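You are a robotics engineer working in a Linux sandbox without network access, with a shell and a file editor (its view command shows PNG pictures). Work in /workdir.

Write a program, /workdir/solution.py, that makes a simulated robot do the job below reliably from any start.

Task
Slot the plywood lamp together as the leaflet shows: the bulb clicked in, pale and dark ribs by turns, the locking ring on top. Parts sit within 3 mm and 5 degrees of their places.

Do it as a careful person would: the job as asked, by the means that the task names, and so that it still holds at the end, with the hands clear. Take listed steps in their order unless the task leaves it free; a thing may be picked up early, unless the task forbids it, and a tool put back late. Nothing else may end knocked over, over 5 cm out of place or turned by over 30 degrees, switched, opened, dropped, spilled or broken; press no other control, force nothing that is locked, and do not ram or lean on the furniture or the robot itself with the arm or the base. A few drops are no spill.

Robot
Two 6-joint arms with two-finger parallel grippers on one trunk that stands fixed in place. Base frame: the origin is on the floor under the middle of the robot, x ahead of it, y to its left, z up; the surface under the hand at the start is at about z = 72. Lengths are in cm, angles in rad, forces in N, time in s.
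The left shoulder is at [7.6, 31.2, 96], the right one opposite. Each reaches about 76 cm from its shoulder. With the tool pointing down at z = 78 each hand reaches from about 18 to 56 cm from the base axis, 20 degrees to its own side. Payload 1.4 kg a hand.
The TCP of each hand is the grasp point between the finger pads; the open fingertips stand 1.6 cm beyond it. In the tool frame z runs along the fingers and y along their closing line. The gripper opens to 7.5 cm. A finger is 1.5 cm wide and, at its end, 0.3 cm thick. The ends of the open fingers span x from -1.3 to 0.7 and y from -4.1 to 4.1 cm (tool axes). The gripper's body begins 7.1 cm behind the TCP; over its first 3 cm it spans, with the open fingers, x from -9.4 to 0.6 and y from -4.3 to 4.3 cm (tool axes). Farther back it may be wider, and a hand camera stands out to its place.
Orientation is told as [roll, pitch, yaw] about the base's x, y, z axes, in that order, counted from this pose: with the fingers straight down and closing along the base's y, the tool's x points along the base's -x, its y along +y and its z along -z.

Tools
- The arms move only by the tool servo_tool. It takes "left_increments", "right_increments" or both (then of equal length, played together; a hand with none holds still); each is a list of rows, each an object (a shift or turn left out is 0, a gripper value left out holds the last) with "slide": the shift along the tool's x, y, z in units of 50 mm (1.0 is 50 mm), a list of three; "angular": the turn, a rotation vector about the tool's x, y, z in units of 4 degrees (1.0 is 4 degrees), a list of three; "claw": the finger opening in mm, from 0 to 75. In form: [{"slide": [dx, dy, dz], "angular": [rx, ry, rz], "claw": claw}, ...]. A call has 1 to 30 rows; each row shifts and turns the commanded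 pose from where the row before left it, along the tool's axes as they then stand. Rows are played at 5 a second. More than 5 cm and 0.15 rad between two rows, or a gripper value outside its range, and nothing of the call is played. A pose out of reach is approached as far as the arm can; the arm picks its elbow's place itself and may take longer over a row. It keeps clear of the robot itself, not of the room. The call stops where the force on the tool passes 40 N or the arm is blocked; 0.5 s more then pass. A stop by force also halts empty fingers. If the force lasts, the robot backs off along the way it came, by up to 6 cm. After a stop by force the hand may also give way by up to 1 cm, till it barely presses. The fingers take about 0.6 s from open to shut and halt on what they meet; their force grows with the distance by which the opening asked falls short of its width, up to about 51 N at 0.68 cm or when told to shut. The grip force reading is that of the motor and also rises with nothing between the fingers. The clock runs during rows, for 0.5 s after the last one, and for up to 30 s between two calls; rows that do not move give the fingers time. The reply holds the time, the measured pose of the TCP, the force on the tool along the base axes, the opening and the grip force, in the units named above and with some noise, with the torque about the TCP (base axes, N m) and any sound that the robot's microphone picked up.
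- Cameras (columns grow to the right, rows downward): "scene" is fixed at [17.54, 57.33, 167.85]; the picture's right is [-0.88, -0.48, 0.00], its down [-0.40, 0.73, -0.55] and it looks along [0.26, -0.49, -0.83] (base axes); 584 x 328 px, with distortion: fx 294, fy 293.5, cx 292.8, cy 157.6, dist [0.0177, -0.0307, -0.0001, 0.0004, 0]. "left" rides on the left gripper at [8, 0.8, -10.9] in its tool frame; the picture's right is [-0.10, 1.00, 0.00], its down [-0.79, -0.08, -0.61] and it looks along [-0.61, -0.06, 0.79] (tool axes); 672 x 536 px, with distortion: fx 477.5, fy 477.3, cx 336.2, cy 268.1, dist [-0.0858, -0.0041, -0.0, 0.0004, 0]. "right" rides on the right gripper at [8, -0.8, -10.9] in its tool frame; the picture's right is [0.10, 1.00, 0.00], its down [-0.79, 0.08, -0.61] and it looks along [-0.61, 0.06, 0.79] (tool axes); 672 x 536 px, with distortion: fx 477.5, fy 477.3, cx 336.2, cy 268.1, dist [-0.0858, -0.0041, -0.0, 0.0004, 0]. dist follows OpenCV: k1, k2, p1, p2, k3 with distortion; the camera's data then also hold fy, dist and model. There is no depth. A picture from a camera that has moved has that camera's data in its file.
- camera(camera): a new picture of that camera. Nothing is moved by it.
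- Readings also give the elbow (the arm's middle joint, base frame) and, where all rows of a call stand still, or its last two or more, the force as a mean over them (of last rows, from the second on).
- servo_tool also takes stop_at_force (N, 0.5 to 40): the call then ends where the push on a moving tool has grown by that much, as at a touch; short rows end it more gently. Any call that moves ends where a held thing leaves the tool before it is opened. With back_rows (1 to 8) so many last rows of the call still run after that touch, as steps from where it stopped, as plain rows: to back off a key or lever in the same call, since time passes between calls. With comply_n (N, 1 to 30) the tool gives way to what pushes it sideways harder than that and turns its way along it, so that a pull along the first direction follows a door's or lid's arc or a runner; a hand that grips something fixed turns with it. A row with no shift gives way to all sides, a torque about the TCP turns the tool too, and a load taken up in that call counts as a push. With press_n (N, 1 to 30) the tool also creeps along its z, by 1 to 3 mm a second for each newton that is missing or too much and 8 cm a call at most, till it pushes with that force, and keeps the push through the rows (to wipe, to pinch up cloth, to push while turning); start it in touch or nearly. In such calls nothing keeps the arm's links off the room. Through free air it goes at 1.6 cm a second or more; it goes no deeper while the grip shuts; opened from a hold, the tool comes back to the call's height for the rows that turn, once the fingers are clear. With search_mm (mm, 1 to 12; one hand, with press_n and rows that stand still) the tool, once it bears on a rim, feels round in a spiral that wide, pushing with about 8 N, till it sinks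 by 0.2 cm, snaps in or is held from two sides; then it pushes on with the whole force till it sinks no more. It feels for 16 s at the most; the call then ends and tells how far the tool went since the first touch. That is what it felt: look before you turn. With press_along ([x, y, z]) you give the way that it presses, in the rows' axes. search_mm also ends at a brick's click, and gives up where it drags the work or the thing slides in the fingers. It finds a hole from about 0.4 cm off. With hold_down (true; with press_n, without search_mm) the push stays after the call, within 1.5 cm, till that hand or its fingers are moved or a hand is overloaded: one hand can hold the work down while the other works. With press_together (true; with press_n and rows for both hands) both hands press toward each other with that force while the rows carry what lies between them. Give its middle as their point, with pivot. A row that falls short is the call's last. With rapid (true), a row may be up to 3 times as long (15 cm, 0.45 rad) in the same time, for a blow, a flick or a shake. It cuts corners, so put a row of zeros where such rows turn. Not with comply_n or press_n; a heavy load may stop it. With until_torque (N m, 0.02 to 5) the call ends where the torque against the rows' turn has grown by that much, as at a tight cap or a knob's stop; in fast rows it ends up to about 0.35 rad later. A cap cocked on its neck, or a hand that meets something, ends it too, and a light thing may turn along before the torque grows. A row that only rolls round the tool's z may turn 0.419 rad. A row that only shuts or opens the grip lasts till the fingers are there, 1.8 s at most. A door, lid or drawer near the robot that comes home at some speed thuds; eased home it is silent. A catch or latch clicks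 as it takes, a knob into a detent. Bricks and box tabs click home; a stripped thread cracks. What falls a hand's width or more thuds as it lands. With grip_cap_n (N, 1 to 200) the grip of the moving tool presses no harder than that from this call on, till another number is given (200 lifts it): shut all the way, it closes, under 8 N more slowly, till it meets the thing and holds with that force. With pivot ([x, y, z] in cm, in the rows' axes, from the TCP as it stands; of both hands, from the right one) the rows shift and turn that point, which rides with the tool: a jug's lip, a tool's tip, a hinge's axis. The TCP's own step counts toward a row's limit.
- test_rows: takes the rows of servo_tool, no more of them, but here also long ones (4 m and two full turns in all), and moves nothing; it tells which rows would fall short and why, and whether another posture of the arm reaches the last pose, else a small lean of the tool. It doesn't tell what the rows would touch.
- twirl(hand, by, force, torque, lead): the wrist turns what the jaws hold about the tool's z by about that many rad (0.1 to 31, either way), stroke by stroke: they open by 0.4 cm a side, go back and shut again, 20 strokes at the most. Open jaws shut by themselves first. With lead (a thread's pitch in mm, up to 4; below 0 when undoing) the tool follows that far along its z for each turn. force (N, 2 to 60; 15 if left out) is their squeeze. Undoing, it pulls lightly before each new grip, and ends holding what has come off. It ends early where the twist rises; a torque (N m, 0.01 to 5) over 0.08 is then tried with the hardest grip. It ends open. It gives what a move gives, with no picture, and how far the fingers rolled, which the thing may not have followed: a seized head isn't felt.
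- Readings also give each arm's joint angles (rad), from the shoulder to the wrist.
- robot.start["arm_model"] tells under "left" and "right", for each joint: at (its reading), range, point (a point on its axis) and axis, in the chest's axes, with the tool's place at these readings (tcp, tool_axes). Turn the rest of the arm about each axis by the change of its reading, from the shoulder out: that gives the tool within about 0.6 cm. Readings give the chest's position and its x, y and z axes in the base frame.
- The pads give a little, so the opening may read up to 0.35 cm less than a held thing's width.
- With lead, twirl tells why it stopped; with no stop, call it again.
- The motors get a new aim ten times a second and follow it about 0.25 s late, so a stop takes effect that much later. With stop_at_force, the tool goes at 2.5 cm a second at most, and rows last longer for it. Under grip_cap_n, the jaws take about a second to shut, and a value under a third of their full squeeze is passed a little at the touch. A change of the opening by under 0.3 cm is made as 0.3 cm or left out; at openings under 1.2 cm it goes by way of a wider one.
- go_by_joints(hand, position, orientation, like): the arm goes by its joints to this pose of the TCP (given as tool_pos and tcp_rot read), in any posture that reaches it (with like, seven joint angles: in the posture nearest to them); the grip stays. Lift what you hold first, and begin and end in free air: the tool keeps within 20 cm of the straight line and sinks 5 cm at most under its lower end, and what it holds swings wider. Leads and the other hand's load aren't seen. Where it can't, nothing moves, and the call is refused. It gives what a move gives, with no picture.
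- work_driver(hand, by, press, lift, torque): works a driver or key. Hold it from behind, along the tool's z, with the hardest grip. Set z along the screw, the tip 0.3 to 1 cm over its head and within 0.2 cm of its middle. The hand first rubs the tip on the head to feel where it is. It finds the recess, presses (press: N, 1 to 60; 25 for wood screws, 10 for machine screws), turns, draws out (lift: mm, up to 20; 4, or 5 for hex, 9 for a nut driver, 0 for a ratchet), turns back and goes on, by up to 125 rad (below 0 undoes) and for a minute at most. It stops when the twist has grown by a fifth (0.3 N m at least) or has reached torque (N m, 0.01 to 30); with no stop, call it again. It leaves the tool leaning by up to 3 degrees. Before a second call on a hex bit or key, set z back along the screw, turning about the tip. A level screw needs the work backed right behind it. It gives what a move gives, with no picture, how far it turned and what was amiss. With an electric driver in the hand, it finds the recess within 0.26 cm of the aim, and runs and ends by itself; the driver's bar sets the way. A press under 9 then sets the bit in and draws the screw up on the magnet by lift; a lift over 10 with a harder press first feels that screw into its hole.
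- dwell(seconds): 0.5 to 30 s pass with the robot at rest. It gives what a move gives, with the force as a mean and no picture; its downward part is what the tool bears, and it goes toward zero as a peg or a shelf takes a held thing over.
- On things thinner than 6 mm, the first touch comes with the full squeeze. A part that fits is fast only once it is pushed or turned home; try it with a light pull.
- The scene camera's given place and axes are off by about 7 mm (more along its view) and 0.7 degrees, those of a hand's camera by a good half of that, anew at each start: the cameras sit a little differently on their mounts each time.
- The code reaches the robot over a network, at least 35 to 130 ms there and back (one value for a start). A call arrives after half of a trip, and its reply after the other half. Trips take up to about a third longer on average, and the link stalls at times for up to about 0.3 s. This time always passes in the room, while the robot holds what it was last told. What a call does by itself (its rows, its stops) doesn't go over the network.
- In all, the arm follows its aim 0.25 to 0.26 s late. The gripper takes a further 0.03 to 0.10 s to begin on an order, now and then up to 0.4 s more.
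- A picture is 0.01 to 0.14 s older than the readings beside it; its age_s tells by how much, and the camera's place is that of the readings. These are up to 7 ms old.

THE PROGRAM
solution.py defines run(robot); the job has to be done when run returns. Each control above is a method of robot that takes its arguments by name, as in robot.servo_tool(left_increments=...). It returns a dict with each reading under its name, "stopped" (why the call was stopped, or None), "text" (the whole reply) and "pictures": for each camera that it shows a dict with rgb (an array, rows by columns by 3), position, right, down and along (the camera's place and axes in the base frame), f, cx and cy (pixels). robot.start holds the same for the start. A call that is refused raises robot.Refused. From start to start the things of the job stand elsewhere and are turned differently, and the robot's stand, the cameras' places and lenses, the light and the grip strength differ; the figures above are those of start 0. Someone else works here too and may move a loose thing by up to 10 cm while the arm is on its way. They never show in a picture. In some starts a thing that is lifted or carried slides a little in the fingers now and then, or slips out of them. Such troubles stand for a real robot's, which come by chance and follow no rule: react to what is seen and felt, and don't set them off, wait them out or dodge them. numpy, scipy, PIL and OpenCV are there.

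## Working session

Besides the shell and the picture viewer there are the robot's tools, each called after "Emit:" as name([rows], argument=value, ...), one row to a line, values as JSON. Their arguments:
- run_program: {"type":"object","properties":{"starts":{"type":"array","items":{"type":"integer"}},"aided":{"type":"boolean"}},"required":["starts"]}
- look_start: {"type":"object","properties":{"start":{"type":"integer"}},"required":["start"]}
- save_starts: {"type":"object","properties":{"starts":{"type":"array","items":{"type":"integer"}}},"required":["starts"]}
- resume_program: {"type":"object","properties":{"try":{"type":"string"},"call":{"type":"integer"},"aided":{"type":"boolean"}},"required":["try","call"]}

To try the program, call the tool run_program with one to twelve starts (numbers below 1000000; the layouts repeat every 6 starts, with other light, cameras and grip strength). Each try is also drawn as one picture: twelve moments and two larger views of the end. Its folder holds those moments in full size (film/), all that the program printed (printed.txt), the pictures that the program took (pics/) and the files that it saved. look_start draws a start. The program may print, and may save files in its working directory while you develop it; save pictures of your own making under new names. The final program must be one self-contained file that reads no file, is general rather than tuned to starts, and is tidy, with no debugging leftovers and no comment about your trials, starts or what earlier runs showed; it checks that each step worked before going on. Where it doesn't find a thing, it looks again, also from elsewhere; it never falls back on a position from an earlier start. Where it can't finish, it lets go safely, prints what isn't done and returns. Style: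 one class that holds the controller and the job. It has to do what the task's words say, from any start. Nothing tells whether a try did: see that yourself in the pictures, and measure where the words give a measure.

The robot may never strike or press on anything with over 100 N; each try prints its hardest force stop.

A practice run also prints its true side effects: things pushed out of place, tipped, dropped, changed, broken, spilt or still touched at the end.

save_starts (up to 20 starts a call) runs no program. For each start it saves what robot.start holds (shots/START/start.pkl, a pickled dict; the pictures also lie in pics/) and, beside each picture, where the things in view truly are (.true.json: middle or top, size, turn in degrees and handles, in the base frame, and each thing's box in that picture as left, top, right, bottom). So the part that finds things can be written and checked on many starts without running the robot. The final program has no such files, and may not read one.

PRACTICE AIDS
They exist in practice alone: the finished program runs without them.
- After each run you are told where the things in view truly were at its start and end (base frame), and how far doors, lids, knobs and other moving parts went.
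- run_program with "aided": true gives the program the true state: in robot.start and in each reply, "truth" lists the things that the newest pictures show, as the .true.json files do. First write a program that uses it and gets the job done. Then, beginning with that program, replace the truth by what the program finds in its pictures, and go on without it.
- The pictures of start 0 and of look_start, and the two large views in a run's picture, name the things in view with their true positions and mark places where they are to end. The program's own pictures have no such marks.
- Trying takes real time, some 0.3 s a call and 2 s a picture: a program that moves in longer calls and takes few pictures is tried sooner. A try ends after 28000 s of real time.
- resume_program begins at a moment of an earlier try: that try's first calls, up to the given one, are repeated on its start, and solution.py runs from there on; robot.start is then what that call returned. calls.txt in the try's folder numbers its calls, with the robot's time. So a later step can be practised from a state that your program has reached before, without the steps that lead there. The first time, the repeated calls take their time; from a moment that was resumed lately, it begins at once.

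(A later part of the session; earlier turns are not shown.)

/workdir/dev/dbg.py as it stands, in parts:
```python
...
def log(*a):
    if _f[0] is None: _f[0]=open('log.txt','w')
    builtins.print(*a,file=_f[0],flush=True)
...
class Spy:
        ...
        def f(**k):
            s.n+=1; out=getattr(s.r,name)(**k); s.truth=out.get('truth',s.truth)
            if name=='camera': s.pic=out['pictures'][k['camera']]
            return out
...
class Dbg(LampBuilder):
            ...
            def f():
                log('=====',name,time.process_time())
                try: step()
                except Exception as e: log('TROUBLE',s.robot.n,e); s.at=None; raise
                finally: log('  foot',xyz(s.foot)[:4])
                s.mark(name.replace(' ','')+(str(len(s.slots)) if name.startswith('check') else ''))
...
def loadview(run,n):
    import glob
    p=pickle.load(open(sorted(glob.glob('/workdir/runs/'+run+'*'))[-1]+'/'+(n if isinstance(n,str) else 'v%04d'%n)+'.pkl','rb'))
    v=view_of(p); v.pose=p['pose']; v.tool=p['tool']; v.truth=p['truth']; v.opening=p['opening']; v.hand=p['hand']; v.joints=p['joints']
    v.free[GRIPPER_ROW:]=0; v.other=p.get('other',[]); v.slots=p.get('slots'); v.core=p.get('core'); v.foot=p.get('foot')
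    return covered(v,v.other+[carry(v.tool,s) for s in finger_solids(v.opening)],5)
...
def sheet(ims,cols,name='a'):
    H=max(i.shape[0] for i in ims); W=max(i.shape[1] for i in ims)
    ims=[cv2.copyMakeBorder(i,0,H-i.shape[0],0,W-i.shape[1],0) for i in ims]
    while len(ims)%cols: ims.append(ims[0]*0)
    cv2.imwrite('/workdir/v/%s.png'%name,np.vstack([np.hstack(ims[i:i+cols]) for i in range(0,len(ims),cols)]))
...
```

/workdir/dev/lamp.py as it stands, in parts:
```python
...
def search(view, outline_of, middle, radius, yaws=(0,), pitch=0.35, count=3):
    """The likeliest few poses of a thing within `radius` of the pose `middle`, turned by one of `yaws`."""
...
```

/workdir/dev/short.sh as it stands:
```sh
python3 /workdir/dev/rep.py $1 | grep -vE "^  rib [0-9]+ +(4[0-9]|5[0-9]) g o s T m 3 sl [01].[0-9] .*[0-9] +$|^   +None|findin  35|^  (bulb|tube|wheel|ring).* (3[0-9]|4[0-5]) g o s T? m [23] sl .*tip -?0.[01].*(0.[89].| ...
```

Emit:
run_program(starts=[43,44,45,46,47,48,49,50,51,52,53,54])

```text
start 43: the program ran to its end; ended at 1098 s after 789 calls; force stops 0; side effects: none; picture: runs/033_start43/film.png
truly, at the start (base frame, cm): lamp foot middle [42.8, -1.0, 73.2], turned -86.0 degrees; diffuser tube middle [62.9, -3.8, 80.0], turned -103.0 degrees; notched wheel middle [34.6, -29.9, 73.7], turned -59.0 degrees; pale rib middle [53.6, 30.5, 81.9], turned -156.0 degrees; pale rib middle [55.1, 27.2, 81.9], turned -156.0 degrees; pale rib middle [56.6, 23.9, 81.9], turned -156.0 degrees; pale rib middle [58.1, 20.6, 81.9], turned -156.0 degrees; pale rib middle [59.6, 17.4, 81.9], turned -156.0 degrees; pale rib middle [61.0, 14.1, 81.9], turned -156.0 degrees; dark rib middle [51.0, -25.6, 81.9], turned -179.0 degrees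; dark rib middle [51.1, -29.2, 81.9], turned -179.0 degrees; dark rib middle [51.2, -32.8, 81.9], turned -179.0 degrees; dark rib middle [51.3, -36.4, 81.9], turned -179.0 degrees; dark rib middle [51.3, -40.0, 81.9], turned -179.0 degrees; dark rib middle [51.4, -43.6, 81.9], turned -179.0 degrees; locking ring middle [37.2, 22.1, 73.3], turned -102.0 degrees
truly, at the end (base frame, cm): lamp foot middle [44.1, -1.6, 73.2], turned -88.0 degrees; diffuser tube middle [44.0, -1.6, 81.0], turned -103.0 degrees; notched wheel middle [44.0, -1.6, 89.9], turned -30.0 degrees; pale rib middle [43.9, 6.1, 82.4], turned 91.0 degrees; pale rib middle [50.7, 2.4, 82.5], turned 31.0 degrees; pale rib middle [50.8, -5.3, 82.5], turned -29.0 degrees; pale rib middle [44.2, -9.3, 82.5], turned -88.0 degrees; pale rib middle [37.4, -5.6, 82.5], turned -149.0 degrees; pale rib middle [37.3, 2.2, 82.5], turned 151.0 degrees; dark rib middle [36.3, -1.8, 82.5], turned -179.0 degrees; dark rib middle [40.0, 5.0, 82.4], turned 121.0 degrees; dark rib middle [47.8, 5.2, 82.4], turned 61.0 degrees; dark rib middle [48.0, -8.2, 82.5], turned -58.0 degrees; dark rib middle [40.3, -8.4, 82.5], turned -117.0 degrees; locking ring middle [44.0, -1.7, 90.5], turned -64.0 degrees; rib block middle [51.3, -34.4, 72.9], turned -88.0 degrees
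The lamp is built.

start 44: the program ran to its end; ended at 1161 s after 785 calls; force stops 0; side effects: none; picture: runs/033_start44/film.png
truly, at the start (base frame, cm): lamp foot middle [43.5, -2.8, 73.2], turned -83.0 degrees; diffuser tube middle [58.9, -13.8, 80.0], turned -105.0 degrees; notched wheel middle [37.0, -30.2, 73.7], turned -76.0 degrees; pale rib middle [52.9, 31.2, 81.9], turned -161.0 degrees; pale rib middle [54.1, 27.8, 81.9], turned -161.0 degrees; pale rib middle [55.3, 24.4, 81.9], turned -161.0 degrees; pale rib middle [56.5, 20.9, 81.9], turned -161.0 degrees; pale rib middle [57.6, 17.5, 81.9], turned -161.0 degrees; pale rib middle [58.8, 14.1, 81.9], turned -161.0 degrees; dark rib middle [50.6, -27.1, 81.9], turned -162.0 degrees; dark rib middle [51.7, -30.5, 81.9], turned -162.0 degrees; dark rib middle [52.8, -33.9, 81.9], turned -162.0 degrees; dark rib middle [53.9, -37.3, 81.9], turned -162.0 degrees; dark rib middle [55.0, -40.8, 81.9], turned -162.0 degrees; dark rib middle [56.1, -44.2, 81.9], turned -162.0 degrees; locking ring middle [37.5, 23.8, 73.3], turned -94.0 degrees
truly, at the end (base frame, cm): lamp foot middle [44.6, -3.8, 73.2], turned -86.0 degrees; diffuser tube middle [44.6, -3.8, 81.0], turned -101.0 degrees; notched wheel middle [44.6, -3.8, 89.9], turned -57.0 degrees; pale rib middle [44.1, 3.9, 82.5], turned 94.0 degrees; pale rib middle [51.1, 0.5, 82.5], turned 34.0 degrees; pale rib middle [51.6, -7.2, 82.5], turned -26.0 degrees; pale rib middle [45.2, -11.5, 82.5], turned -86.0 degrees; pale rib middle [38.2, -8.1, 82.4], turned -146.0 degrees; pale rib middle [37.7, -0.4, 82.4], turned 154.0 degrees; dark rib middle [36.9, -4.3, 82.4], turned -177.0 degrees; dark rib middle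 [40.3, 2.6, 82.5], turned 124.0 degrees; dark rib middle [48.1, 3.1, 82.5], turned 63.0 degrees; dark rib middle [52.3, -3.3, 82.5], turned 4.0 degrees; dark rib middle [48.9, -10.2, 82.5], turned -56.0 degrees; dark rib middle [41.3, -10.8, 82.5], turned -115.0 degrees; locking ring middle [44.7, -3.8, 90.5], turned -26.0 degrees
The lamp is built.

start 45: the program ran to its end; ended at 1109 s after 808 calls; force stops 0; side effects: none; picture: runs/033_start45/film.png
truly, at the start (base frame, cm): lamp foot middle [39.6, -4.5, 73.2], turned -92.0 degrees; diffuser tube middle [56.6, -9.0, 80.0], turned -60.0 degrees; notched wheel middle [37.9, -30.1, 73.7], turned -91.0 degrees; pale rib middle [53.7, 33.8, 81.9], turned 175.0 degrees; pale rib middle [53.5, 30.3, 81.9], turned 175.0 degrees; pale rib middle [53.2, 26.7, 81.9], turned 175.0 degrees; pale rib middle [52.9, 23.1, 81.9], turned 175.0 degrees; pale rib middle [52.6, 19.5, 81.9], turned 175.0 degrees; pale rib middle [52.3, 15.9, 81.9], turned 175.0 degrees; dark rib middle [49.7, -20.3, 81.9], turned -175.0 degrees; dark rib middle [50.0, -23.9, 81.9], turned -175.0 degrees; dark rib middle [50.3, -27.5, 81.9], turned -175.0 degrees; dark rib middle [50.7, -31.1, 81.9], turned -175.0 degrees; dark rib middle [51.0, -34.7, 81.9], turned -175.0 degrees; dark rib middle [51.4, -38.2, 81.9], turned -175.0 degrees; locking ring middle [38.2, 24.6, 73.3], turned -91.0 degrees
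truly, at the end (base frame, cm): lamp foot middle [41.3, -5.8, 73.2], turned -95.0 degrees; diffuser tube middle [41.3, -5.9, 81.0], turned -37.0 degrees; notched wheel middle [41.2, -5.9, 89.9], turned -66.0 degrees; pale rib middle [42.0, 1.9, 82.4], turned 85.0 degrees; pale rib middle [48.3, -2.6, 82.5], turned 25.0 degrees; pale rib middle [47.6, -10.4, 82.5], turned -35.0 degrees; pale rib middle [40.5, -13.5, 82.5], turned -95.0 degrees; pale rib middle [34.2, -9.1, 82.5], turned -155.0 degrees; pale rib middle [34.9, -1.4, 82.4], turned 145.0 degrees; dark rib middle [33.6, -5.1, 82.4], turned 175.0 degrees; dark rib middle [38.0, 1.2, 82.4], turned 115.0 degrees; dark rib middle [45.8, 0.4, 82.5], turned 54.0 degrees; dark rib middle [49.0, -6.6, 82.5], turned -5.0 degrees; dark rib middle [44.4, -12.9, 82.5], turned -65.0 degrees; dark rib middle [36.8, -12.1, 82.5], turned -126.0 degrees; locking ring middle [41.2, -5.8, 90.5], turned -36.0 degrees
The lamp is built.

start 46: the program ran to its end; ended at 1082 s after 769 calls; force stops 0; side effects: none; picture: runs/033_start46/film.png
truly, at the start (base frame, cm): lamp foot middle [43.3, -3.1, 73.2], turned -104.0 degrees; diffuser tube middle [61.4, -14.8, 80.0], turned -124.0 degrees; notched wheel middle [35.2, -29.4, 73.7], turned -87.0 degrees; pale rib middle [52.7, 33.1, 81.9], turned -171.0 degrees; pale rib middle [53.3, 29.6, 81.9], turned -171.0 degrees; pale rib middle [53.8, 26.0, 81.9], turned -171.0 degrees; pale rib middle [54.4, 22.5, 81.9], turned -171.0 degrees; pale rib middle [55.0, 18.9, 81.9], turned -171.0 degrees; pale rib middle [55.6, 15.4, 81.9], turned -171.0 degrees; dark rib middle [50.1, -24.8, 81.9], turned -177.0 degrees; dark rib middle [50.3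, -28.4, 81.9], turned -177.0 degrees; dark rib middle [50.5, -32.0, 81.9], turned -177.0 degrees; dark rib middle [50.6, -35.6, 81.9], turned -177.0 degrees; dark rib middle [50.8, -39.1, 81.9], turned -177.0 degrees; dark rib middle [51.0, -42.7, 81.9], turned -177.0 degrees; locking ring middle [35.8, 20.5, 73.3], turned -83.0 degrees
truly, at the end (base frame, cm): lamp foot middle [44.7, -4.4, 73.2], turned -106.0 degrees; diffuser tube middle [44.7, -4.4, 81.0], turned -82.0 degrees; notched wheel middle [44.7, -4.4, 89.9], turned -47.0 degrees; pale rib middle [46.9, 3.0, 82.4], turned 73.0 degrees; pale rib middle [52.2, -2.6, 82.4], turned 14.0 degrees; pale rib middle [50.1, -10.0, 82.4], turned -46.0 degrees; pale rib middle [42.6, -11.8, 82.4], turned -106.0 degrees; pale rib middle [37.2, -6.2, 82.4], turned -167.0 degrees; pale rib middle [39.4, 1.2, 82.4], turned 133.0 degrees; dark rib middle [37.3, -2.2, 82.4], turned 163.0 degrees; dark rib middle [42.9, 3.1, 82.4], turned 103.0 degrees; dark rib middle [50.4, 0.9, 82.5], turned 43.0 degrees; dark rib middle [52.1, -6.6, 82.4], turned -17.0 degrees; dark rib middle [46.6, -11.9, 82.4], turned -76.0 degrees; dark rib middle [39.1, -9.8, 82.5], turned -136.0 degrees; locking ring middle [44.8, -4.3, 90.5], turned -38.0 degrees
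The lamp is built.

start 47: the program ran to its end; ended at 1036 s after 761 calls; force stops 0; side effects: none; picture: runs/033_start47/film.png
truly, at the start (base frame, cm): lamp foot middle [41.2, -2.1, 73.2], turned -101.0 degrees; diffuser tube middle [59.6, -2.8, 80.0], turned -73.0 degrees; notched wheel middle [38.5, -34.1, 73.7], turned -84.0 degrees; pale rib middle [54.3, 34.9, 81.9], turned -179.0 degrees; pale rib middle [54.4, 31.3, 81.9], turned -179.0 degrees; pale rib middle [54.5, 27.7, 81.9], turned -179.0 degrees; pale rib middle [54.6, 24.1, 81.9], turned -179.0 degrees; pale rib middle [54.7, 20.5, 81.9], turned -179.0 degrees; pale rib middle [54.8, 16.9, 81.9], turned -179.0 degrees; dark rib middle [50.0, -24.3, 81.9], turned -180.0 degrees; dark rib middle [50.1, -27.9, 81.9], turned -180.0 degrees; dark rib middle [50.1, -31.5, 81.9], turned -180.0 degrees; dark rib middle [50.1, -35.1, 81.9], turned -180.0 degrees; dark rib middle [50.1, -38.7, 81.9], turned -180.0 degrees; dark rib middle [50.2, -42.3, 81.9], turned -180.0 degrees; locking ring middle [39.9, 22.3, 73.3], turned -78.0 degrees
truly, at the end (base frame, cm): lamp foot middle [42.9, -2.9, 73.2], turned -104.0 degrees; diffuser tube middle [42.9, -2.9, 81.0], turned -58.0 degrees; notched wheel middle [42.9, -2.9, 89.9], turned -44.0 degrees; pale rib middle [44.8, 4.6, 82.4], turned 75.0 degrees; pale rib middle [50.3, -0.8, 82.4], turned 15.0 degrees; pale rib middle [48.4, -8.3, 82.4], turned -44.0 degrees; pale rib middle [41.0, -10.4, 82.4], turned -104.0 degrees; pale rib middle [35.5, -5.0, 82.4], turned -164.0 degrees; pale rib middle [37.4, 2.5, 82.4], turned 136.0 degrees; dark rib middle [35.4, -1.0, 82.4], turned 166.0 degrees; dark rib middle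 [40.8, 4.5, 82.4], turned 105.0 degrees; dark rib middle [48.3, 2.6, 82.5], turned 46.0 degrees; dark rib middle [50.4, -4.8, 82.4], turned -15.0 degrees; dark rib middle [45.0, -10.3, 82.4], turned -74.0 degrees; dark rib middle [37.5, -8.5, 82.4], turned -134.0 degrees; locking ring middle [42.8, -2.9, 90.5], turned -42.0 degrees
The lamp is built.

start 48: the program ran to its end; ended at 1233 s after 849 calls; force stops 0; side effects: none; picture: runs/033_start48/film.png
truly, at the start (base frame, cm): lamp foot middle [43.8, -4.6, 73.2], turned -92.0 degrees; diffuser tube middle [62.9, -6.5, 80.0], turned -101.0 degrees; notched wheel middle [36.1, -30.0, 73.7], turned -76.0 degrees; pale rib middle [56.8, 34.2, 81.9], turned 167.0 degrees; pale rib middle [56.0, 30.7, 81.9], turned 167.0 degrees; pale rib middle [55.1, 27.2, 81.9], turned 167.0 degrees; pale rib middle [54.3, 23.7, 81.9], turned 167.0 degrees; pale rib middle [53.5, 20.2, 81.9], turned 167.0 degrees; pale rib middle [52.7, 16.7, 81.9], turned 167.0 degrees; dark rib middle [51.6, -22.4, 81.9], turned -172.0 degrees; dark rib middle [52.1, -25.9, 81.9], turned -172.0 degrees; dark rib middle [52.7, -29.5, 81.9], turned -172.0 degrees; dark rib middle [53.2, -33.1, 81.9], turned -172.0 degrees; dark rib middle [53.7, -36.6, 81.9], turned -172.0 degrees; dark rib middle [54.2, -40.2, 81.9], turned -172.0 degrees; locking ring middle [34.5, 20.8, 73.3], turned -83.0 degrees
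truly, at the end (base frame, cm): lamp foot middle [45.0, -5.4, 73.2], turned -95.0 degrees; diffuser tube middle [45.0, -5.5, 81.0], turned -104.0 degrees; notched wheel middle [45.0, -5.5, 89.9], turned -36.0 degrees; pale rib middle [45.8, 2.2, 82.4], turned 84.0 degrees; pale rib middle [52.1, -2.3, 82.4], turned 24.0 degrees; pale rib middle [51.3, -9.9, 82.4], turned -36.0 degrees; pale rib middle [44.3, -13.1, 82.5], turned -95.0 degrees; pale rib middle [38.0, -8.7, 82.4], turned -156.0 degrees; pale rib middle [38.7, -1.0, 82.4], turned 144.0 degrees; dark rib middle [37.4, -4.7, 82.4], turned 174.0 degrees; dark rib middle [41.8, 1.6, 82.4], turned 114.0 degrees; dark rib middle [49.5, 0.8, 82.5], turned 54.0 degrees; dark rib middle [52.7, -6.2, 82.4], turned -6.0 degrees; dark rib middle [48.2, -12.5, 82.5], turned -66.0 degrees; dark rib middle [40.6, -11.8, 82.4], turned -124.0 degrees; locking ring middle [45.0, -5.5, 90.5], turned -27.0 degrees
The lamp is built.

start 49: the program ran to its end; ended at 1045 s after 756 calls; force stops 0; side effects: none; picture: runs/033_start49/film.png
truly, at the start (base frame, cm): lamp foot middle [42.8, -1.0, 73.2], turned -86.0 degrees; diffuser tube middle [62.9, -3.7, 80.0], turned -103.0 degrees; notched wheel middle [34.7, -29.8, 73.7], turned -59.0 degrees; pale rib middle [53.6, 30.5, 81.9], turned -156.0 degrees; pale rib middle [55.1, 27.2, 81.9], turned -156.0 degrees; pale rib middle [56.6, 23.9, 81.9], turned -156.0 degrees; pale rib middle [58.1, 20.7, 81.9], turned -156.0 degrees; pale rib middle [59.6, 17.4, 81.9], turned -156.0 degrees; pale rib middle [61.0, 14.1, 81.9], turned -156.0 degrees; dark rib middle [51.0, -25.6, 81.9], turned -179.0 degrees; dark rib middle [51.1, -29.2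, 81.9], turned -179.0 degrees; dark rib middle [51.2, -32.8, 81.9], turned -179.0 degrees; dark rib middle [51.3, -36.4, 81.9], turned -179.0 degrees; dark rib middle [51.4, -40.0, 81.9], turned -179.0 degrees; dark rib middle [51.5, -43.6, 81.9], turned -179.0 degrees; locking ring middle [37.2, 22.1, 73.3], turned -102.0 degrees
truly, at the end (base frame, cm): lamp foot middle [44.4, -1.8, 73.2], turned -88.0 degrees; diffuser tube middle [44.4, -1.8, 81.0], turned -105.0 degrees; notched wheel middle [44.4, -1.8, 89.9], turned -30.0 degrees; pale rib middle [44.3, 6.0, 82.5], turned 91.0 degrees; pale rib middle [51.0, 2.2, 82.5], turned 31.0 degrees; pale rib middle [51.2, -5.5, 82.5], turned -29.0 degrees; pale rib middle [44.6, -9.5, 82.5], turned -88.0 degrees; pale rib middle [37.8, -5.8, 82.4], turned -149.0 degrees; pale rib middle [37.6, 1.9, 82.5], turned 151.0 degrees; dark rib middle [36.7, -1.9, 82.5], turned -179.0 degrees; dark rib middle [40.4, 4.9, 82.5], turned 121.0 degrees; dark rib middle [48.2, 5.0, 82.5], turned 61.0 degrees; dark rib middle [52.1, -1.6, 82.5], turned 1.0 degrees; dark rib middle [48.4, -8.4, 82.5], turned -59.0 degrees; dark rib middle [40.7, -8.6, 82.4], turned -118.0 degrees; locking ring middle [44.4, -1.8, 90.5], turned -64.0 degrees
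The lamp is built.

start 50: the program ran to its end; ended at 1186 s after 804 calls; force stops 0; side effects: none; picture: runs/033_start50/film.png
truly, at the start (base frame, cm): lamp foot middle [43.5, -2.8, 73.2], turned -83.0 degrees; diffuser tube middle [58.9, -13.8, 80.0], turned -105.0 degrees; notched wheel middle [37.0, -30.2, 73.7], turned -76.0 degrees; pale rib middle [52.9, 31.2, 81.9], turned -161.0 degrees; pale rib middle [54.1, 27.8, 81.9], turned -161.0 degrees; pale rib middle [55.3, 24.4, 81.9], turned -161.0 degrees; pale rib middle [56.5, 20.9, 81.9], turned -161.0 degrees; pale rib middle [57.6, 17.5, 81.9], turned -161.0 degrees; pale rib middle [58.8, 14.1, 81.9], turned -161.0 degrees; dark rib middle [50.6, -27.1, 81.9], turned -162.0 degrees; dark rib middle [51.7, -30.5, 81.9], turned -162.0 degrees; dark rib middle [52.8, -33.9, 81.9], turned -162.0 degrees; dark rib middle [53.9, -37.3, 81.9], turned -162.0 degrees; dark rib middle [55.0, -40.8, 81.9], turned -162.0 degrees; dark rib middle [56.1, -44.2, 81.9], turned -162.0 degrees; locking ring middle [37.5, 23.8, 73.3], turned -94.0 degrees
truly, at the end (base frame, cm): lamp foot middle [45.1, -3.8, 73.2], turned -85.0 degrees; diffuser tube middle [45.1, -3.7, 81.0], turned -101.0 degrees; notched wheel middle [45.1, -3.8, 89.9], turned -58.0 degrees; pale rib middle [44.6, 4.0, 82.5], turned 95.0 degrees; pale rib middle [51.5, 0.5, 82.5], turned 34.0 degrees; pale rib middle [52.0, -7.2, 82.5], turned -26.0 degrees; pale rib middle [45.6, -11.5, 82.5], turned -85.0 degrees; pale rib middle [38.7, -8.0, 82.5], turned -145.0 degrees; pale rib middle [38.2, -0.3, 82.5], turned 154.0 degrees; dark rib middle [37.4, -4.2, 82.5], turned -176.0 degrees; dark rib middle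 [40.8, 2.7, 82.5], turned 125.0 degrees; dark rib middle [48.5, 3.2, 82.5], turned 64.0 degrees; dark rib middle [52.8, -3.3, 82.5], turned 5.0 degrees; dark rib middle [49.4, -10.2, 82.5], turned -56.0 degrees; dark rib middle [41.7, -10.7, 82.5], turned -115.0 degrees; locking ring middle [45.1, -3.6, 90.5], turned -29.0 degrees
The lamp is built.

start 51: the program ran to its end; ended at 1079 s after 783 calls; force stops 0; side effects: none; picture: runs/033_start51/film.png
truly, at the start (base frame, cm): lamp foot middle [39.6, -4.5, 73.2], turned -92.0 degrees; diffuser tube middle [56.6, -9.0, 80.0], turned -60.0 degrees; notched wheel middle [37.9, -30.1, 73.7], turned -91.0 degrees; pale rib middle [53.7, 33.8, 81.9], turned 175.0 degrees; pale rib middle [53.5, 30.3, 81.9], turned 175.0 degrees; pale rib middle [53.2, 26.7, 81.9], turned 175.0 degrees; pale rib middle [52.9, 23.1, 81.9], turned 175.0 degrees; pale rib middle [52.6, 19.5, 81.9], turned 175.0 degrees; pale rib middle [52.3, 15.9, 81.9], turned 175.0 degrees; dark rib middle [49.7, -20.3, 81.9], turned -175.0 degrees; dark rib middle [50.0, -23.9, 81.9], turned -175.0 degrees; dark rib middle [50.3, -27.5, 81.9], turned -175.0 degrees; dark rib middle [50.7, -31.1, 81.9], turned -175.0 degrees; dark rib middle [51.0, -34.7, 81.9], turned -175.0 degrees; dark rib middle [51.4, -38.2, 81.9], turned -175.0 degrees; locking ring middle [38.2, 24.6, 73.3], turned -91.0 degrees
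truly, at the end (base frame, cm): lamp foot middle [41.3, -5.7, 73.2], turned -95.0 degrees; diffuser tube middle [41.3, -5.7, 81.0], turned -38.0 degrees; notched wheel middle [41.3, -5.7, 89.9], turned -67.0 degrees; pale rib middle [47.6, -10.2, 82.5], turned -35.0 degrees; pale rib middle [40.5, -13.4, 82.5], turned -96.0 degrees; pale rib middle [34.3, -8.9, 82.5], turned -156.0 degrees; pale rib middle [35.1, -1.2, 82.4], turned 144.0 degrees; dark rib middle [33.7, -4.9, 82.4], turned 174.0 degrees; dark rib middle [38.2, 1.3, 82.4], turned 114.0 degrees; dark rib middle [45.9, 0.6, 82.5], turned 54.0 degrees; dark rib middle [49.0, -6.5, 82.5], turned -6.0 degrees; dark rib middle [44.5, -12.7, 82.5], turned -65.0 degrees; dark rib middle [36.8, -12.0, 82.5], turned -126.0 degrees; locking ring middle [41.3, -5.6, 90.5], turned -36.0 degrees; ring rest middle [38.2, 24.6, 72.5], turned -91.0 degrees; rib block middle [50.8, -29.2, 72.9], turned -84.0 degrees
The lamp is built.

start 52: the program ran to its end; ended at 1058 s after 776 calls; force stops 0; side effects: none; picture: runs/033_start52/film.png
truly, at the start (base frame, cm): lamp foot middle [43.3, -3.1, 73.2], turned -104.0 degrees; diffuser tube middle [61.4, -14.8, 80.0], turned -124.0 degrees; notched wheel middle [35.2, -29.4, 73.7], turned -87.0 degrees; pale rib middle [52.7, 33.1, 81.9], turned -171.0 degrees; pale rib middle [53.3, 29.6, 81.9], turned -171.0 degrees; pale rib middle [53.8, 26.0, 81.9], turned -171.0 degrees; pale rib middle [54.4, 22.5, 81.9], turned -171.0 degrees; pale rib middle [55.0, 18.9, 81.9], turned -171.0 degrees; pale rib middle [55.6, 15.4, 81.9], turned -171.0 degrees; dark rib middle [50.1, -24.8, 81.9], turned -177.0 degrees; dark rib middle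 [50.3, -28.4, 81.9], turned -177.0 degrees; dark rib middle [50.5, -32.0, 81.9], turned -177.0 degrees; dark rib middle [50.6, -35.6, 81.9], turned -177.0 degrees; dark rib middle [50.8, -39.1, 81.9], turned -177.0 degrees; dark rib middle [51.0, -42.7, 81.9], turned -177.0 degrees; locking ring middle [35.8, 20.5, 73.3], turned -83.0 degrees
truly, at the end (base frame, cm): lamp foot middle [45.1, -4.5, 73.2], turned -107.0 degrees; diffuser tube middle [45.1, -4.5, 81.0], turned -84.0 degrees; notched wheel middle [45.1, -4.5, 89.9], turned -48.0 degrees; pale rib middle [47.4, 2.9, 82.5], turned 73.0 degrees; pale rib middle [52.6, -2.8, 82.5], turned 13.0 degrees; pale rib middle [50.3, -10.2, 82.5], turned -47.0 degrees; pale rib middle [42.8, -11.9, 82.4], turned -107.0 degrees; pale rib middle [37.6, -6.2, 82.4], turned -167.0 degrees; pale rib middle [39.9, 1.2, 82.5], turned 133.0 degrees; dark rib middle [37.8, -2.2, 82.5], turned 163.0 degrees; dark rib middle [43.4, 3.0, 82.4], turned 103.0 degrees; dark rib middle [50.8, 0.7, 82.5], turned 43.0 degrees; dark rib middle [52.5, -6.8, 82.5], turned -17.0 degrees; dark rib middle [46.8, -12.0, 82.4], turned -77.0 degrees; dark rib middle [39.4, -9.8, 82.5], turned -136.0 degrees; locking ring middle [45.1, -4.4, 90.5], turned -9.0 degrees
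The lamp is built.

start 53: the program ran to its end; ended at 1040 s after 754 calls; force stops 0; side effects: none; picture: runs/033_start53/film.png
truly, at the start (base frame, cm): lamp foot middle [41.2, -2.1, 73.2], turned -101.0 degrees; diffuser tube middle [59.6, -2.8, 80.0], turned -73.0 degrees; notched wheel middle [38.5, -34.1, 73.7], turned -84.0 degrees; pale rib middle [54.3, 34.9, 81.9], turned -179.0 degrees; pale rib middle [54.4, 31.3, 81.9], turned -179.0 degrees; pale rib middle [54.5, 27.7, 81.9], turned -179.0 degrees; pale rib middle [54.6, 24.1, 81.9], turned -179.0 degrees; pale rib middle [54.7, 20.5, 81.9], turned -179.0 degrees; pale rib middle [54.8, 16.9, 81.9], turned -179.0 degrees; dark rib middle [50.0, -24.3, 81.9], turned -180.0 degrees; dark rib middle [50.0, -27.9, 81.9], turned -180.0 degrees; dark rib middle [50.1, -31.5, 81.9], turned -180.0 degrees; dark rib middle [50.1, -35.1, 81.9], turned -180.0 degrees; dark rib middle [50.1, -38.7, 81.9], turned -180.0 degrees; dark rib middle [50.1, -42.3, 81.9], turned -180.0 degrees; locking ring middle [39.9, 22.3, 73.3], turned -78.0 degrees
truly, at the end (base frame, cm): lamp foot middle [43.0, -2.8, 73.2], turned -105.0 degrees; diffuser tube middle [43.0, -2.8, 81.0], turned -58.0 degrees; notched wheel middle [43.0, -2.8, 89.9], turned -46.0 degrees; pale rib middle [45.1, 4.6, 82.4], turned 75.0 degrees; pale rib middle [50.5, -0.9, 82.5], turned 15.0 degrees; pale rib middle [48.4, -8.3, 82.4], turned -45.0 degrees; pale rib middle [41.0, -10.2, 82.4], turned -105.0 degrees; pale rib middle [35.5, -4.8, 82.4], turned -165.0 degrees; pale rib middle [37.6, 2.7, 82.4], turned 135.0 degrees; dark rib middle [35.6, -0.8, 82.4], turned 165.0 degrees; dark rib middle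 [41.1, 4.7, 82.5], turned 105.0 degrees; dark rib middle [48.5, 2.6, 82.4], turned 45.0 degrees; dark rib middle [50.4, -4.8, 82.5], turned -15.0 degrees; dark rib middle [45.0, -10.3, 82.4], turned -75.0 degrees; dark rib middle [37.1, -8.8, 82.5], turned -135.0 degrees; locking ring middle [39.9, 22.3, 73.3], turned -78.0 degrees
checking a rib: the rib is not in its place
checking a rib: the rib is not in its place
checking a rib: the rib is not in its place
checking a rib: the rib is not in its place
checking a rib: the rib is not in its place
Not done: checking a rib, rib 12, ring.

start 54: the program ran to its end; ended at 1205 s after 844 calls; force stops 0; side effects: none; picture: runs/033_start54/film.png
truly, at the start (base frame, cm): lamp foot middle [43.8, -4.6, 73.2], turned -92.0 degrees; diffuser tube middle [62.9, -6.5, 80.0], turned -101.0 degrees; notched wheel middle [36.1, -30.0, 73.7], turned -76.0 degrees; pale rib middle [56.8, 34.2, 81.9], turned 167.0 degrees; pale rib middle [56.0, 30.7, 81.9], turned 167.0 degrees; pale rib middle [55.1, 27.2, 81.9], turned 167.0 degrees; pale rib middle [54.3, 23.7, 81.9], turned 167.0 degrees; pale rib middle [53.5, 20.2, 81.9], turned 167.0 degrees; pale rib middle [52.7, 16.7, 81.9], turned 167.0 degrees; dark rib middle [51.6, -22.4, 81.9], turned -172.0 degrees; dark rib middle [52.1, -25.9, 81.9], turned -172.0 degrees; dark rib middle [52.7, -29.5, 81.9], turned -172.0 degrees; dark rib middle [53.2, -33.1, 81.9], turned -172.0 degrees; dark rib middle [53.7, -36.6, 81.9], turned -172.0 degrees; dark rib middle [54.2, -40.2, 81.9], turned -172.0 degrees; locking ring middle [34.5, 20.8, 73.3], turned -83.0 degrees
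truly, at the end (base frame, cm): lamp foot middle [45.0, -5.6, 73.2], turned -95.0 degrees; diffuser tube middle [45.0, -5.6, 81.0], turned -103.0 degrees; notched wheel middle [44.9, -5.6, 89.9], turned -36.0 degrees; pale rib middle [45.7, 2.1, 82.5], turned 85.0 degrees; pale rib middle [52.0, -2.4, 82.5], turned 25.0 degrees; pale rib middle [51.3, -10.1, 82.5], turned -35.0 degrees; pale rib middle [44.2, -13.4, 82.5], turned -95.0 degrees; pale rib middle [37.9, -8.9, 82.5], turned -155.0 degrees; pale rib middle [38.6, -1.2, 82.5], turned 146.0 degrees; dark rib middle [37.3, -4.9, 82.5], turned 175.0 degrees; dark rib middle [41.7, 1.4, 82.5], turned 116.0 degrees; dark rib middle [49.4, 0.7, 82.5], turned 55.0 degrees; dark rib middle [52.6, -6.3, 82.5], turned -5.0 degrees; dark rib middle [48.2, -12.7, 82.5], turned -65.0 degrees; dark rib middle [40.5, -12.0, 82.5], turned -125.0 degrees; locking ring middle [44.9, -5.6, 90.5], turned -24.0 degrees
The lamp is built.
```

```bash
cd /workdir/dev; sh short.sh 033; awk '/===== rib 12/{f=1} f' ../runs/033_start53/log.txt | tail -n +24 | head -28 | cut -c1-170; python3 - <<'E'
from dbg import *
import re,glob
L=open('/workdir/runs/033_start53/log.txt').read(); n=int(re.search(r'TROUBLE (\d+)',L)[1])
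ns=[k for k in sorted(int(f[-8:-4]) for f in glob.glob('/workdir/runs/033_start53/v*.pkl')) if k<=n][-6:]
ims=[]
for k in ns:
    v=loadview('033_start53',k); im=np.clip(255*(v.rgb[...,::-1]/255.)**0.7,0,255).astype(np.uint8); im=cv2.rotate(im,cv2.ROTATE_180); cv2.putText(im,str(k),(10,30),0,1,(0,0,255),2); ims.append(im)
sheet(ims,3)
E
```

```text
033_start43
  bulb 4  46 g o s T m 2 sl 0.2 sh 0.93 z 1.09  tip -0.08 2c 0.98
  tube 4  62 g o s FT m 3 sl 0.2 sh 0.84 z 16.63  tip -0.11 1c 0.93
  rib 3   55 g o s T m 5 sl 0.1 sh 0.70 z 0.02 0.8 2.3 1.6 0.6 2.9 1.6 -0.7 
  rib 9   45 g o s T m 4 sl 0.1 sh 0.68 z -0.04 -0.7 -0.7 -1.2 -1.0 
  rib 10  45 g o s T m 4 sl 0.1 sh 0.64 z -0.25 -0.9 -0.9 -1.3 -0.0 
  rib 11  45 g o s T m 4 sl 0.1 sh 0.62 z -0.07 0.0 0.0 -0.0 -0.4 
033_start44
  tube 4  62 g o s FT m 3 sl 0.1 sh 0.83 z 16.49  tip -0.11 1c 0.94
  rib 5   56 g o s FT m 4 sl 0.1 sh 0.70 z -0.03 1.2 0.7 2.1 0.6 
  rib 8   54 g o s FT m 4 sl 0.7 sh 0.64 z 0.12 -0.3 -1.7 -0.7 
033_start45
  bulb 4  45 g o s T m 2 sl 0.2 sh 0.85 z 0.86  tip 0.27 2c 0.93
  checki  3 g  s  m 0   tip 0.22 3c 0.97
  rib 7   52 g o s T m 3 sl 0.2 sh 0.59 z -0.22 0.2 -1.5 0.3  NONE
  rib 11  42 g o s T m 3 sl 0.2 sh 0.62 z -0.07 0.6 -0.8 0.6  NONE
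  checki  55 g o s FFT m 4 sl 0.3 sh 0.68 z -0.05  tip 0.46 3c 0.80 tip -0.06 3c 0.95
033_start46
  rib 6   65 g o s FFT m 5 sl 0.1 sh 0.64 z -0.02 0.4 -0.0 -0.5 
033_start47
  bulb 4  51 g o s T m 2 sl 0.2 sh 0.87 z 0.92  tip -0.07 2c 0.98
  checki  3 g  s  m 0   tip -0.31 3c 0.64
033_start48
  tube 4  84 g o s FFT m 4 sl 0.2 sh 0.83 z 16.60  tip -0.13 1c 0.93
  checki  3 g  s  m 0   tip -0.21 3c 0.89
  rib 9   67 g o s FFT m 5 sl 0.1 sh 0.65 z 0.05 -1.1 -1.0 0.0 
  rib 10  48 g o s T m 4 sl 0.2 sh 0.61 z 0.11 -0.1 -0.2 -1.5 0.5 
  rib 11  48 g o s T m 4 sl 0.2 sh 0.63 z 0.09 0.4 0.4 -0.6 0.5 
  rib 12  56 g o s T m 4 sl 0.2 sh 0.69 z -0.03 0.4 0.4 -0.6 -2.0 -2.0 -0.4 
033_start49
033_start50
  tube 4  61 g o s FT m 3 sl 0.3 sh 0.88 z 16.65  tip -0.09 1c 0.99
  rib 9   70 g o s FFT m 5 sl 0.5 sh 0.55 z 0.10 -1.0 -2.4 -2.4 -1.6 -0.2 
033_start51
  tube 4  40 g o s T m 2 sl 0.2 sh 0.68 z 17.58  tip -0.21 1c 0.71
  rib 7   52 g o s T m 3 sl 0.3 sh 0.65 z 0.17 0.4 -0.5 -0.2  NONE
033_start52
  tube 4  47 g o s T m 2 sl 0.3 sh 0.84 z 17.51  tip -0.06 1c 0.98
  rib 11  54 g o s FT m 4 sl 0.1 sh 0.67 z -0.07 -0.1 -0.0 -0.6 
033_start53
  checki  None g  s  m 0    TROUBLE
  checki  None g  s  m 0    TROUBLE
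  checki  None g  s  m 0    TROUBLE
  checki  None g  s  m 0    TROUBLE
  checki  None g  s  m 0    TROUBLE
033_start54
  tube 5  82 g o s FFT m 4 sl 0.2 sh 0.77 z 16.83  tip -0.12 1c 0.87
  checki  3 g  s  m 0   tip -0.23 3c 0.97
  rib 2   70 g o s FFT m 5 sl 0.1 sh 0.70 z -0.02 0.9 0.9 2.0 1.3 -0.0 
  checki  3 g  s  m 0   tip -0.21 3c 0.97
  rib 9   55 g o s FT m 4 sl 0.1 sh 0.64 z 0.14 1.2 0.6 -0.1 
    > 716  [ 0.1  -0.12 -0.02  0.59 -0.17 -0.55] [1.8, 0.4, -1.4]
    > 719  [-0.01 -0.09 -0.1   0.22  0.21 -0.59] [-0.3, -0.7, 3.7]
    > 720  [ 0.06 -0.1  -0.04  0.41  0.07 -0.7 ] [-1.2, -1.0, 4.2]
  swing 12 calls from [ 44.64  -3.04  74.4  -33.57] target [ 40.86  -2.51  74.4  -12.57] got [ 42.56  -3.16  74.4  -16.43]
   wheel 723 [ 0.09 -0.2  15.26  0.44  0.36 -4.58] 63 0.83 
   wheel 725 [ 0.09 -0.18 15.27  0.45  0.32 -4.44] 62 0.83 
   wheel 727 [ 0.03 -0.14 15.3   0.22  0.33 -2.09] 61 0.84 
   wheel 729 [ 0.02 -0.09 15.25  0.32  0.28 -1.08] 62 0.85 
  foot [ 42.61  -3.27  74.4  -16.38]
MARK rib12 call 731
===== checking a rib 117.345228351
TROUBLE 736 the rib is not in its place
  foot [ 42.7   -3.21  74.4  -16.34]
===== checking a rib 118.044719131
TROUBLE 740 the rib is not in its place
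  foot [ 42.68  -3.2   74.4  -16.27]
===== checking a rib 118.730212697
TROUBLE 744 the rib is not in its place
  foot [ 42.68  -3.19  74.4  -16.28]
===== checking a rib 119.415301515
TROUBLE 748 the rib is not in its place
  foot [ 42.7   -3.24  74.4  -16.3 ]
===== checking a rib 120.119856188
TROUBLE 752 the rib is not in its place
  foot [ 42.68  -3.2   74.4  -16.29]
```

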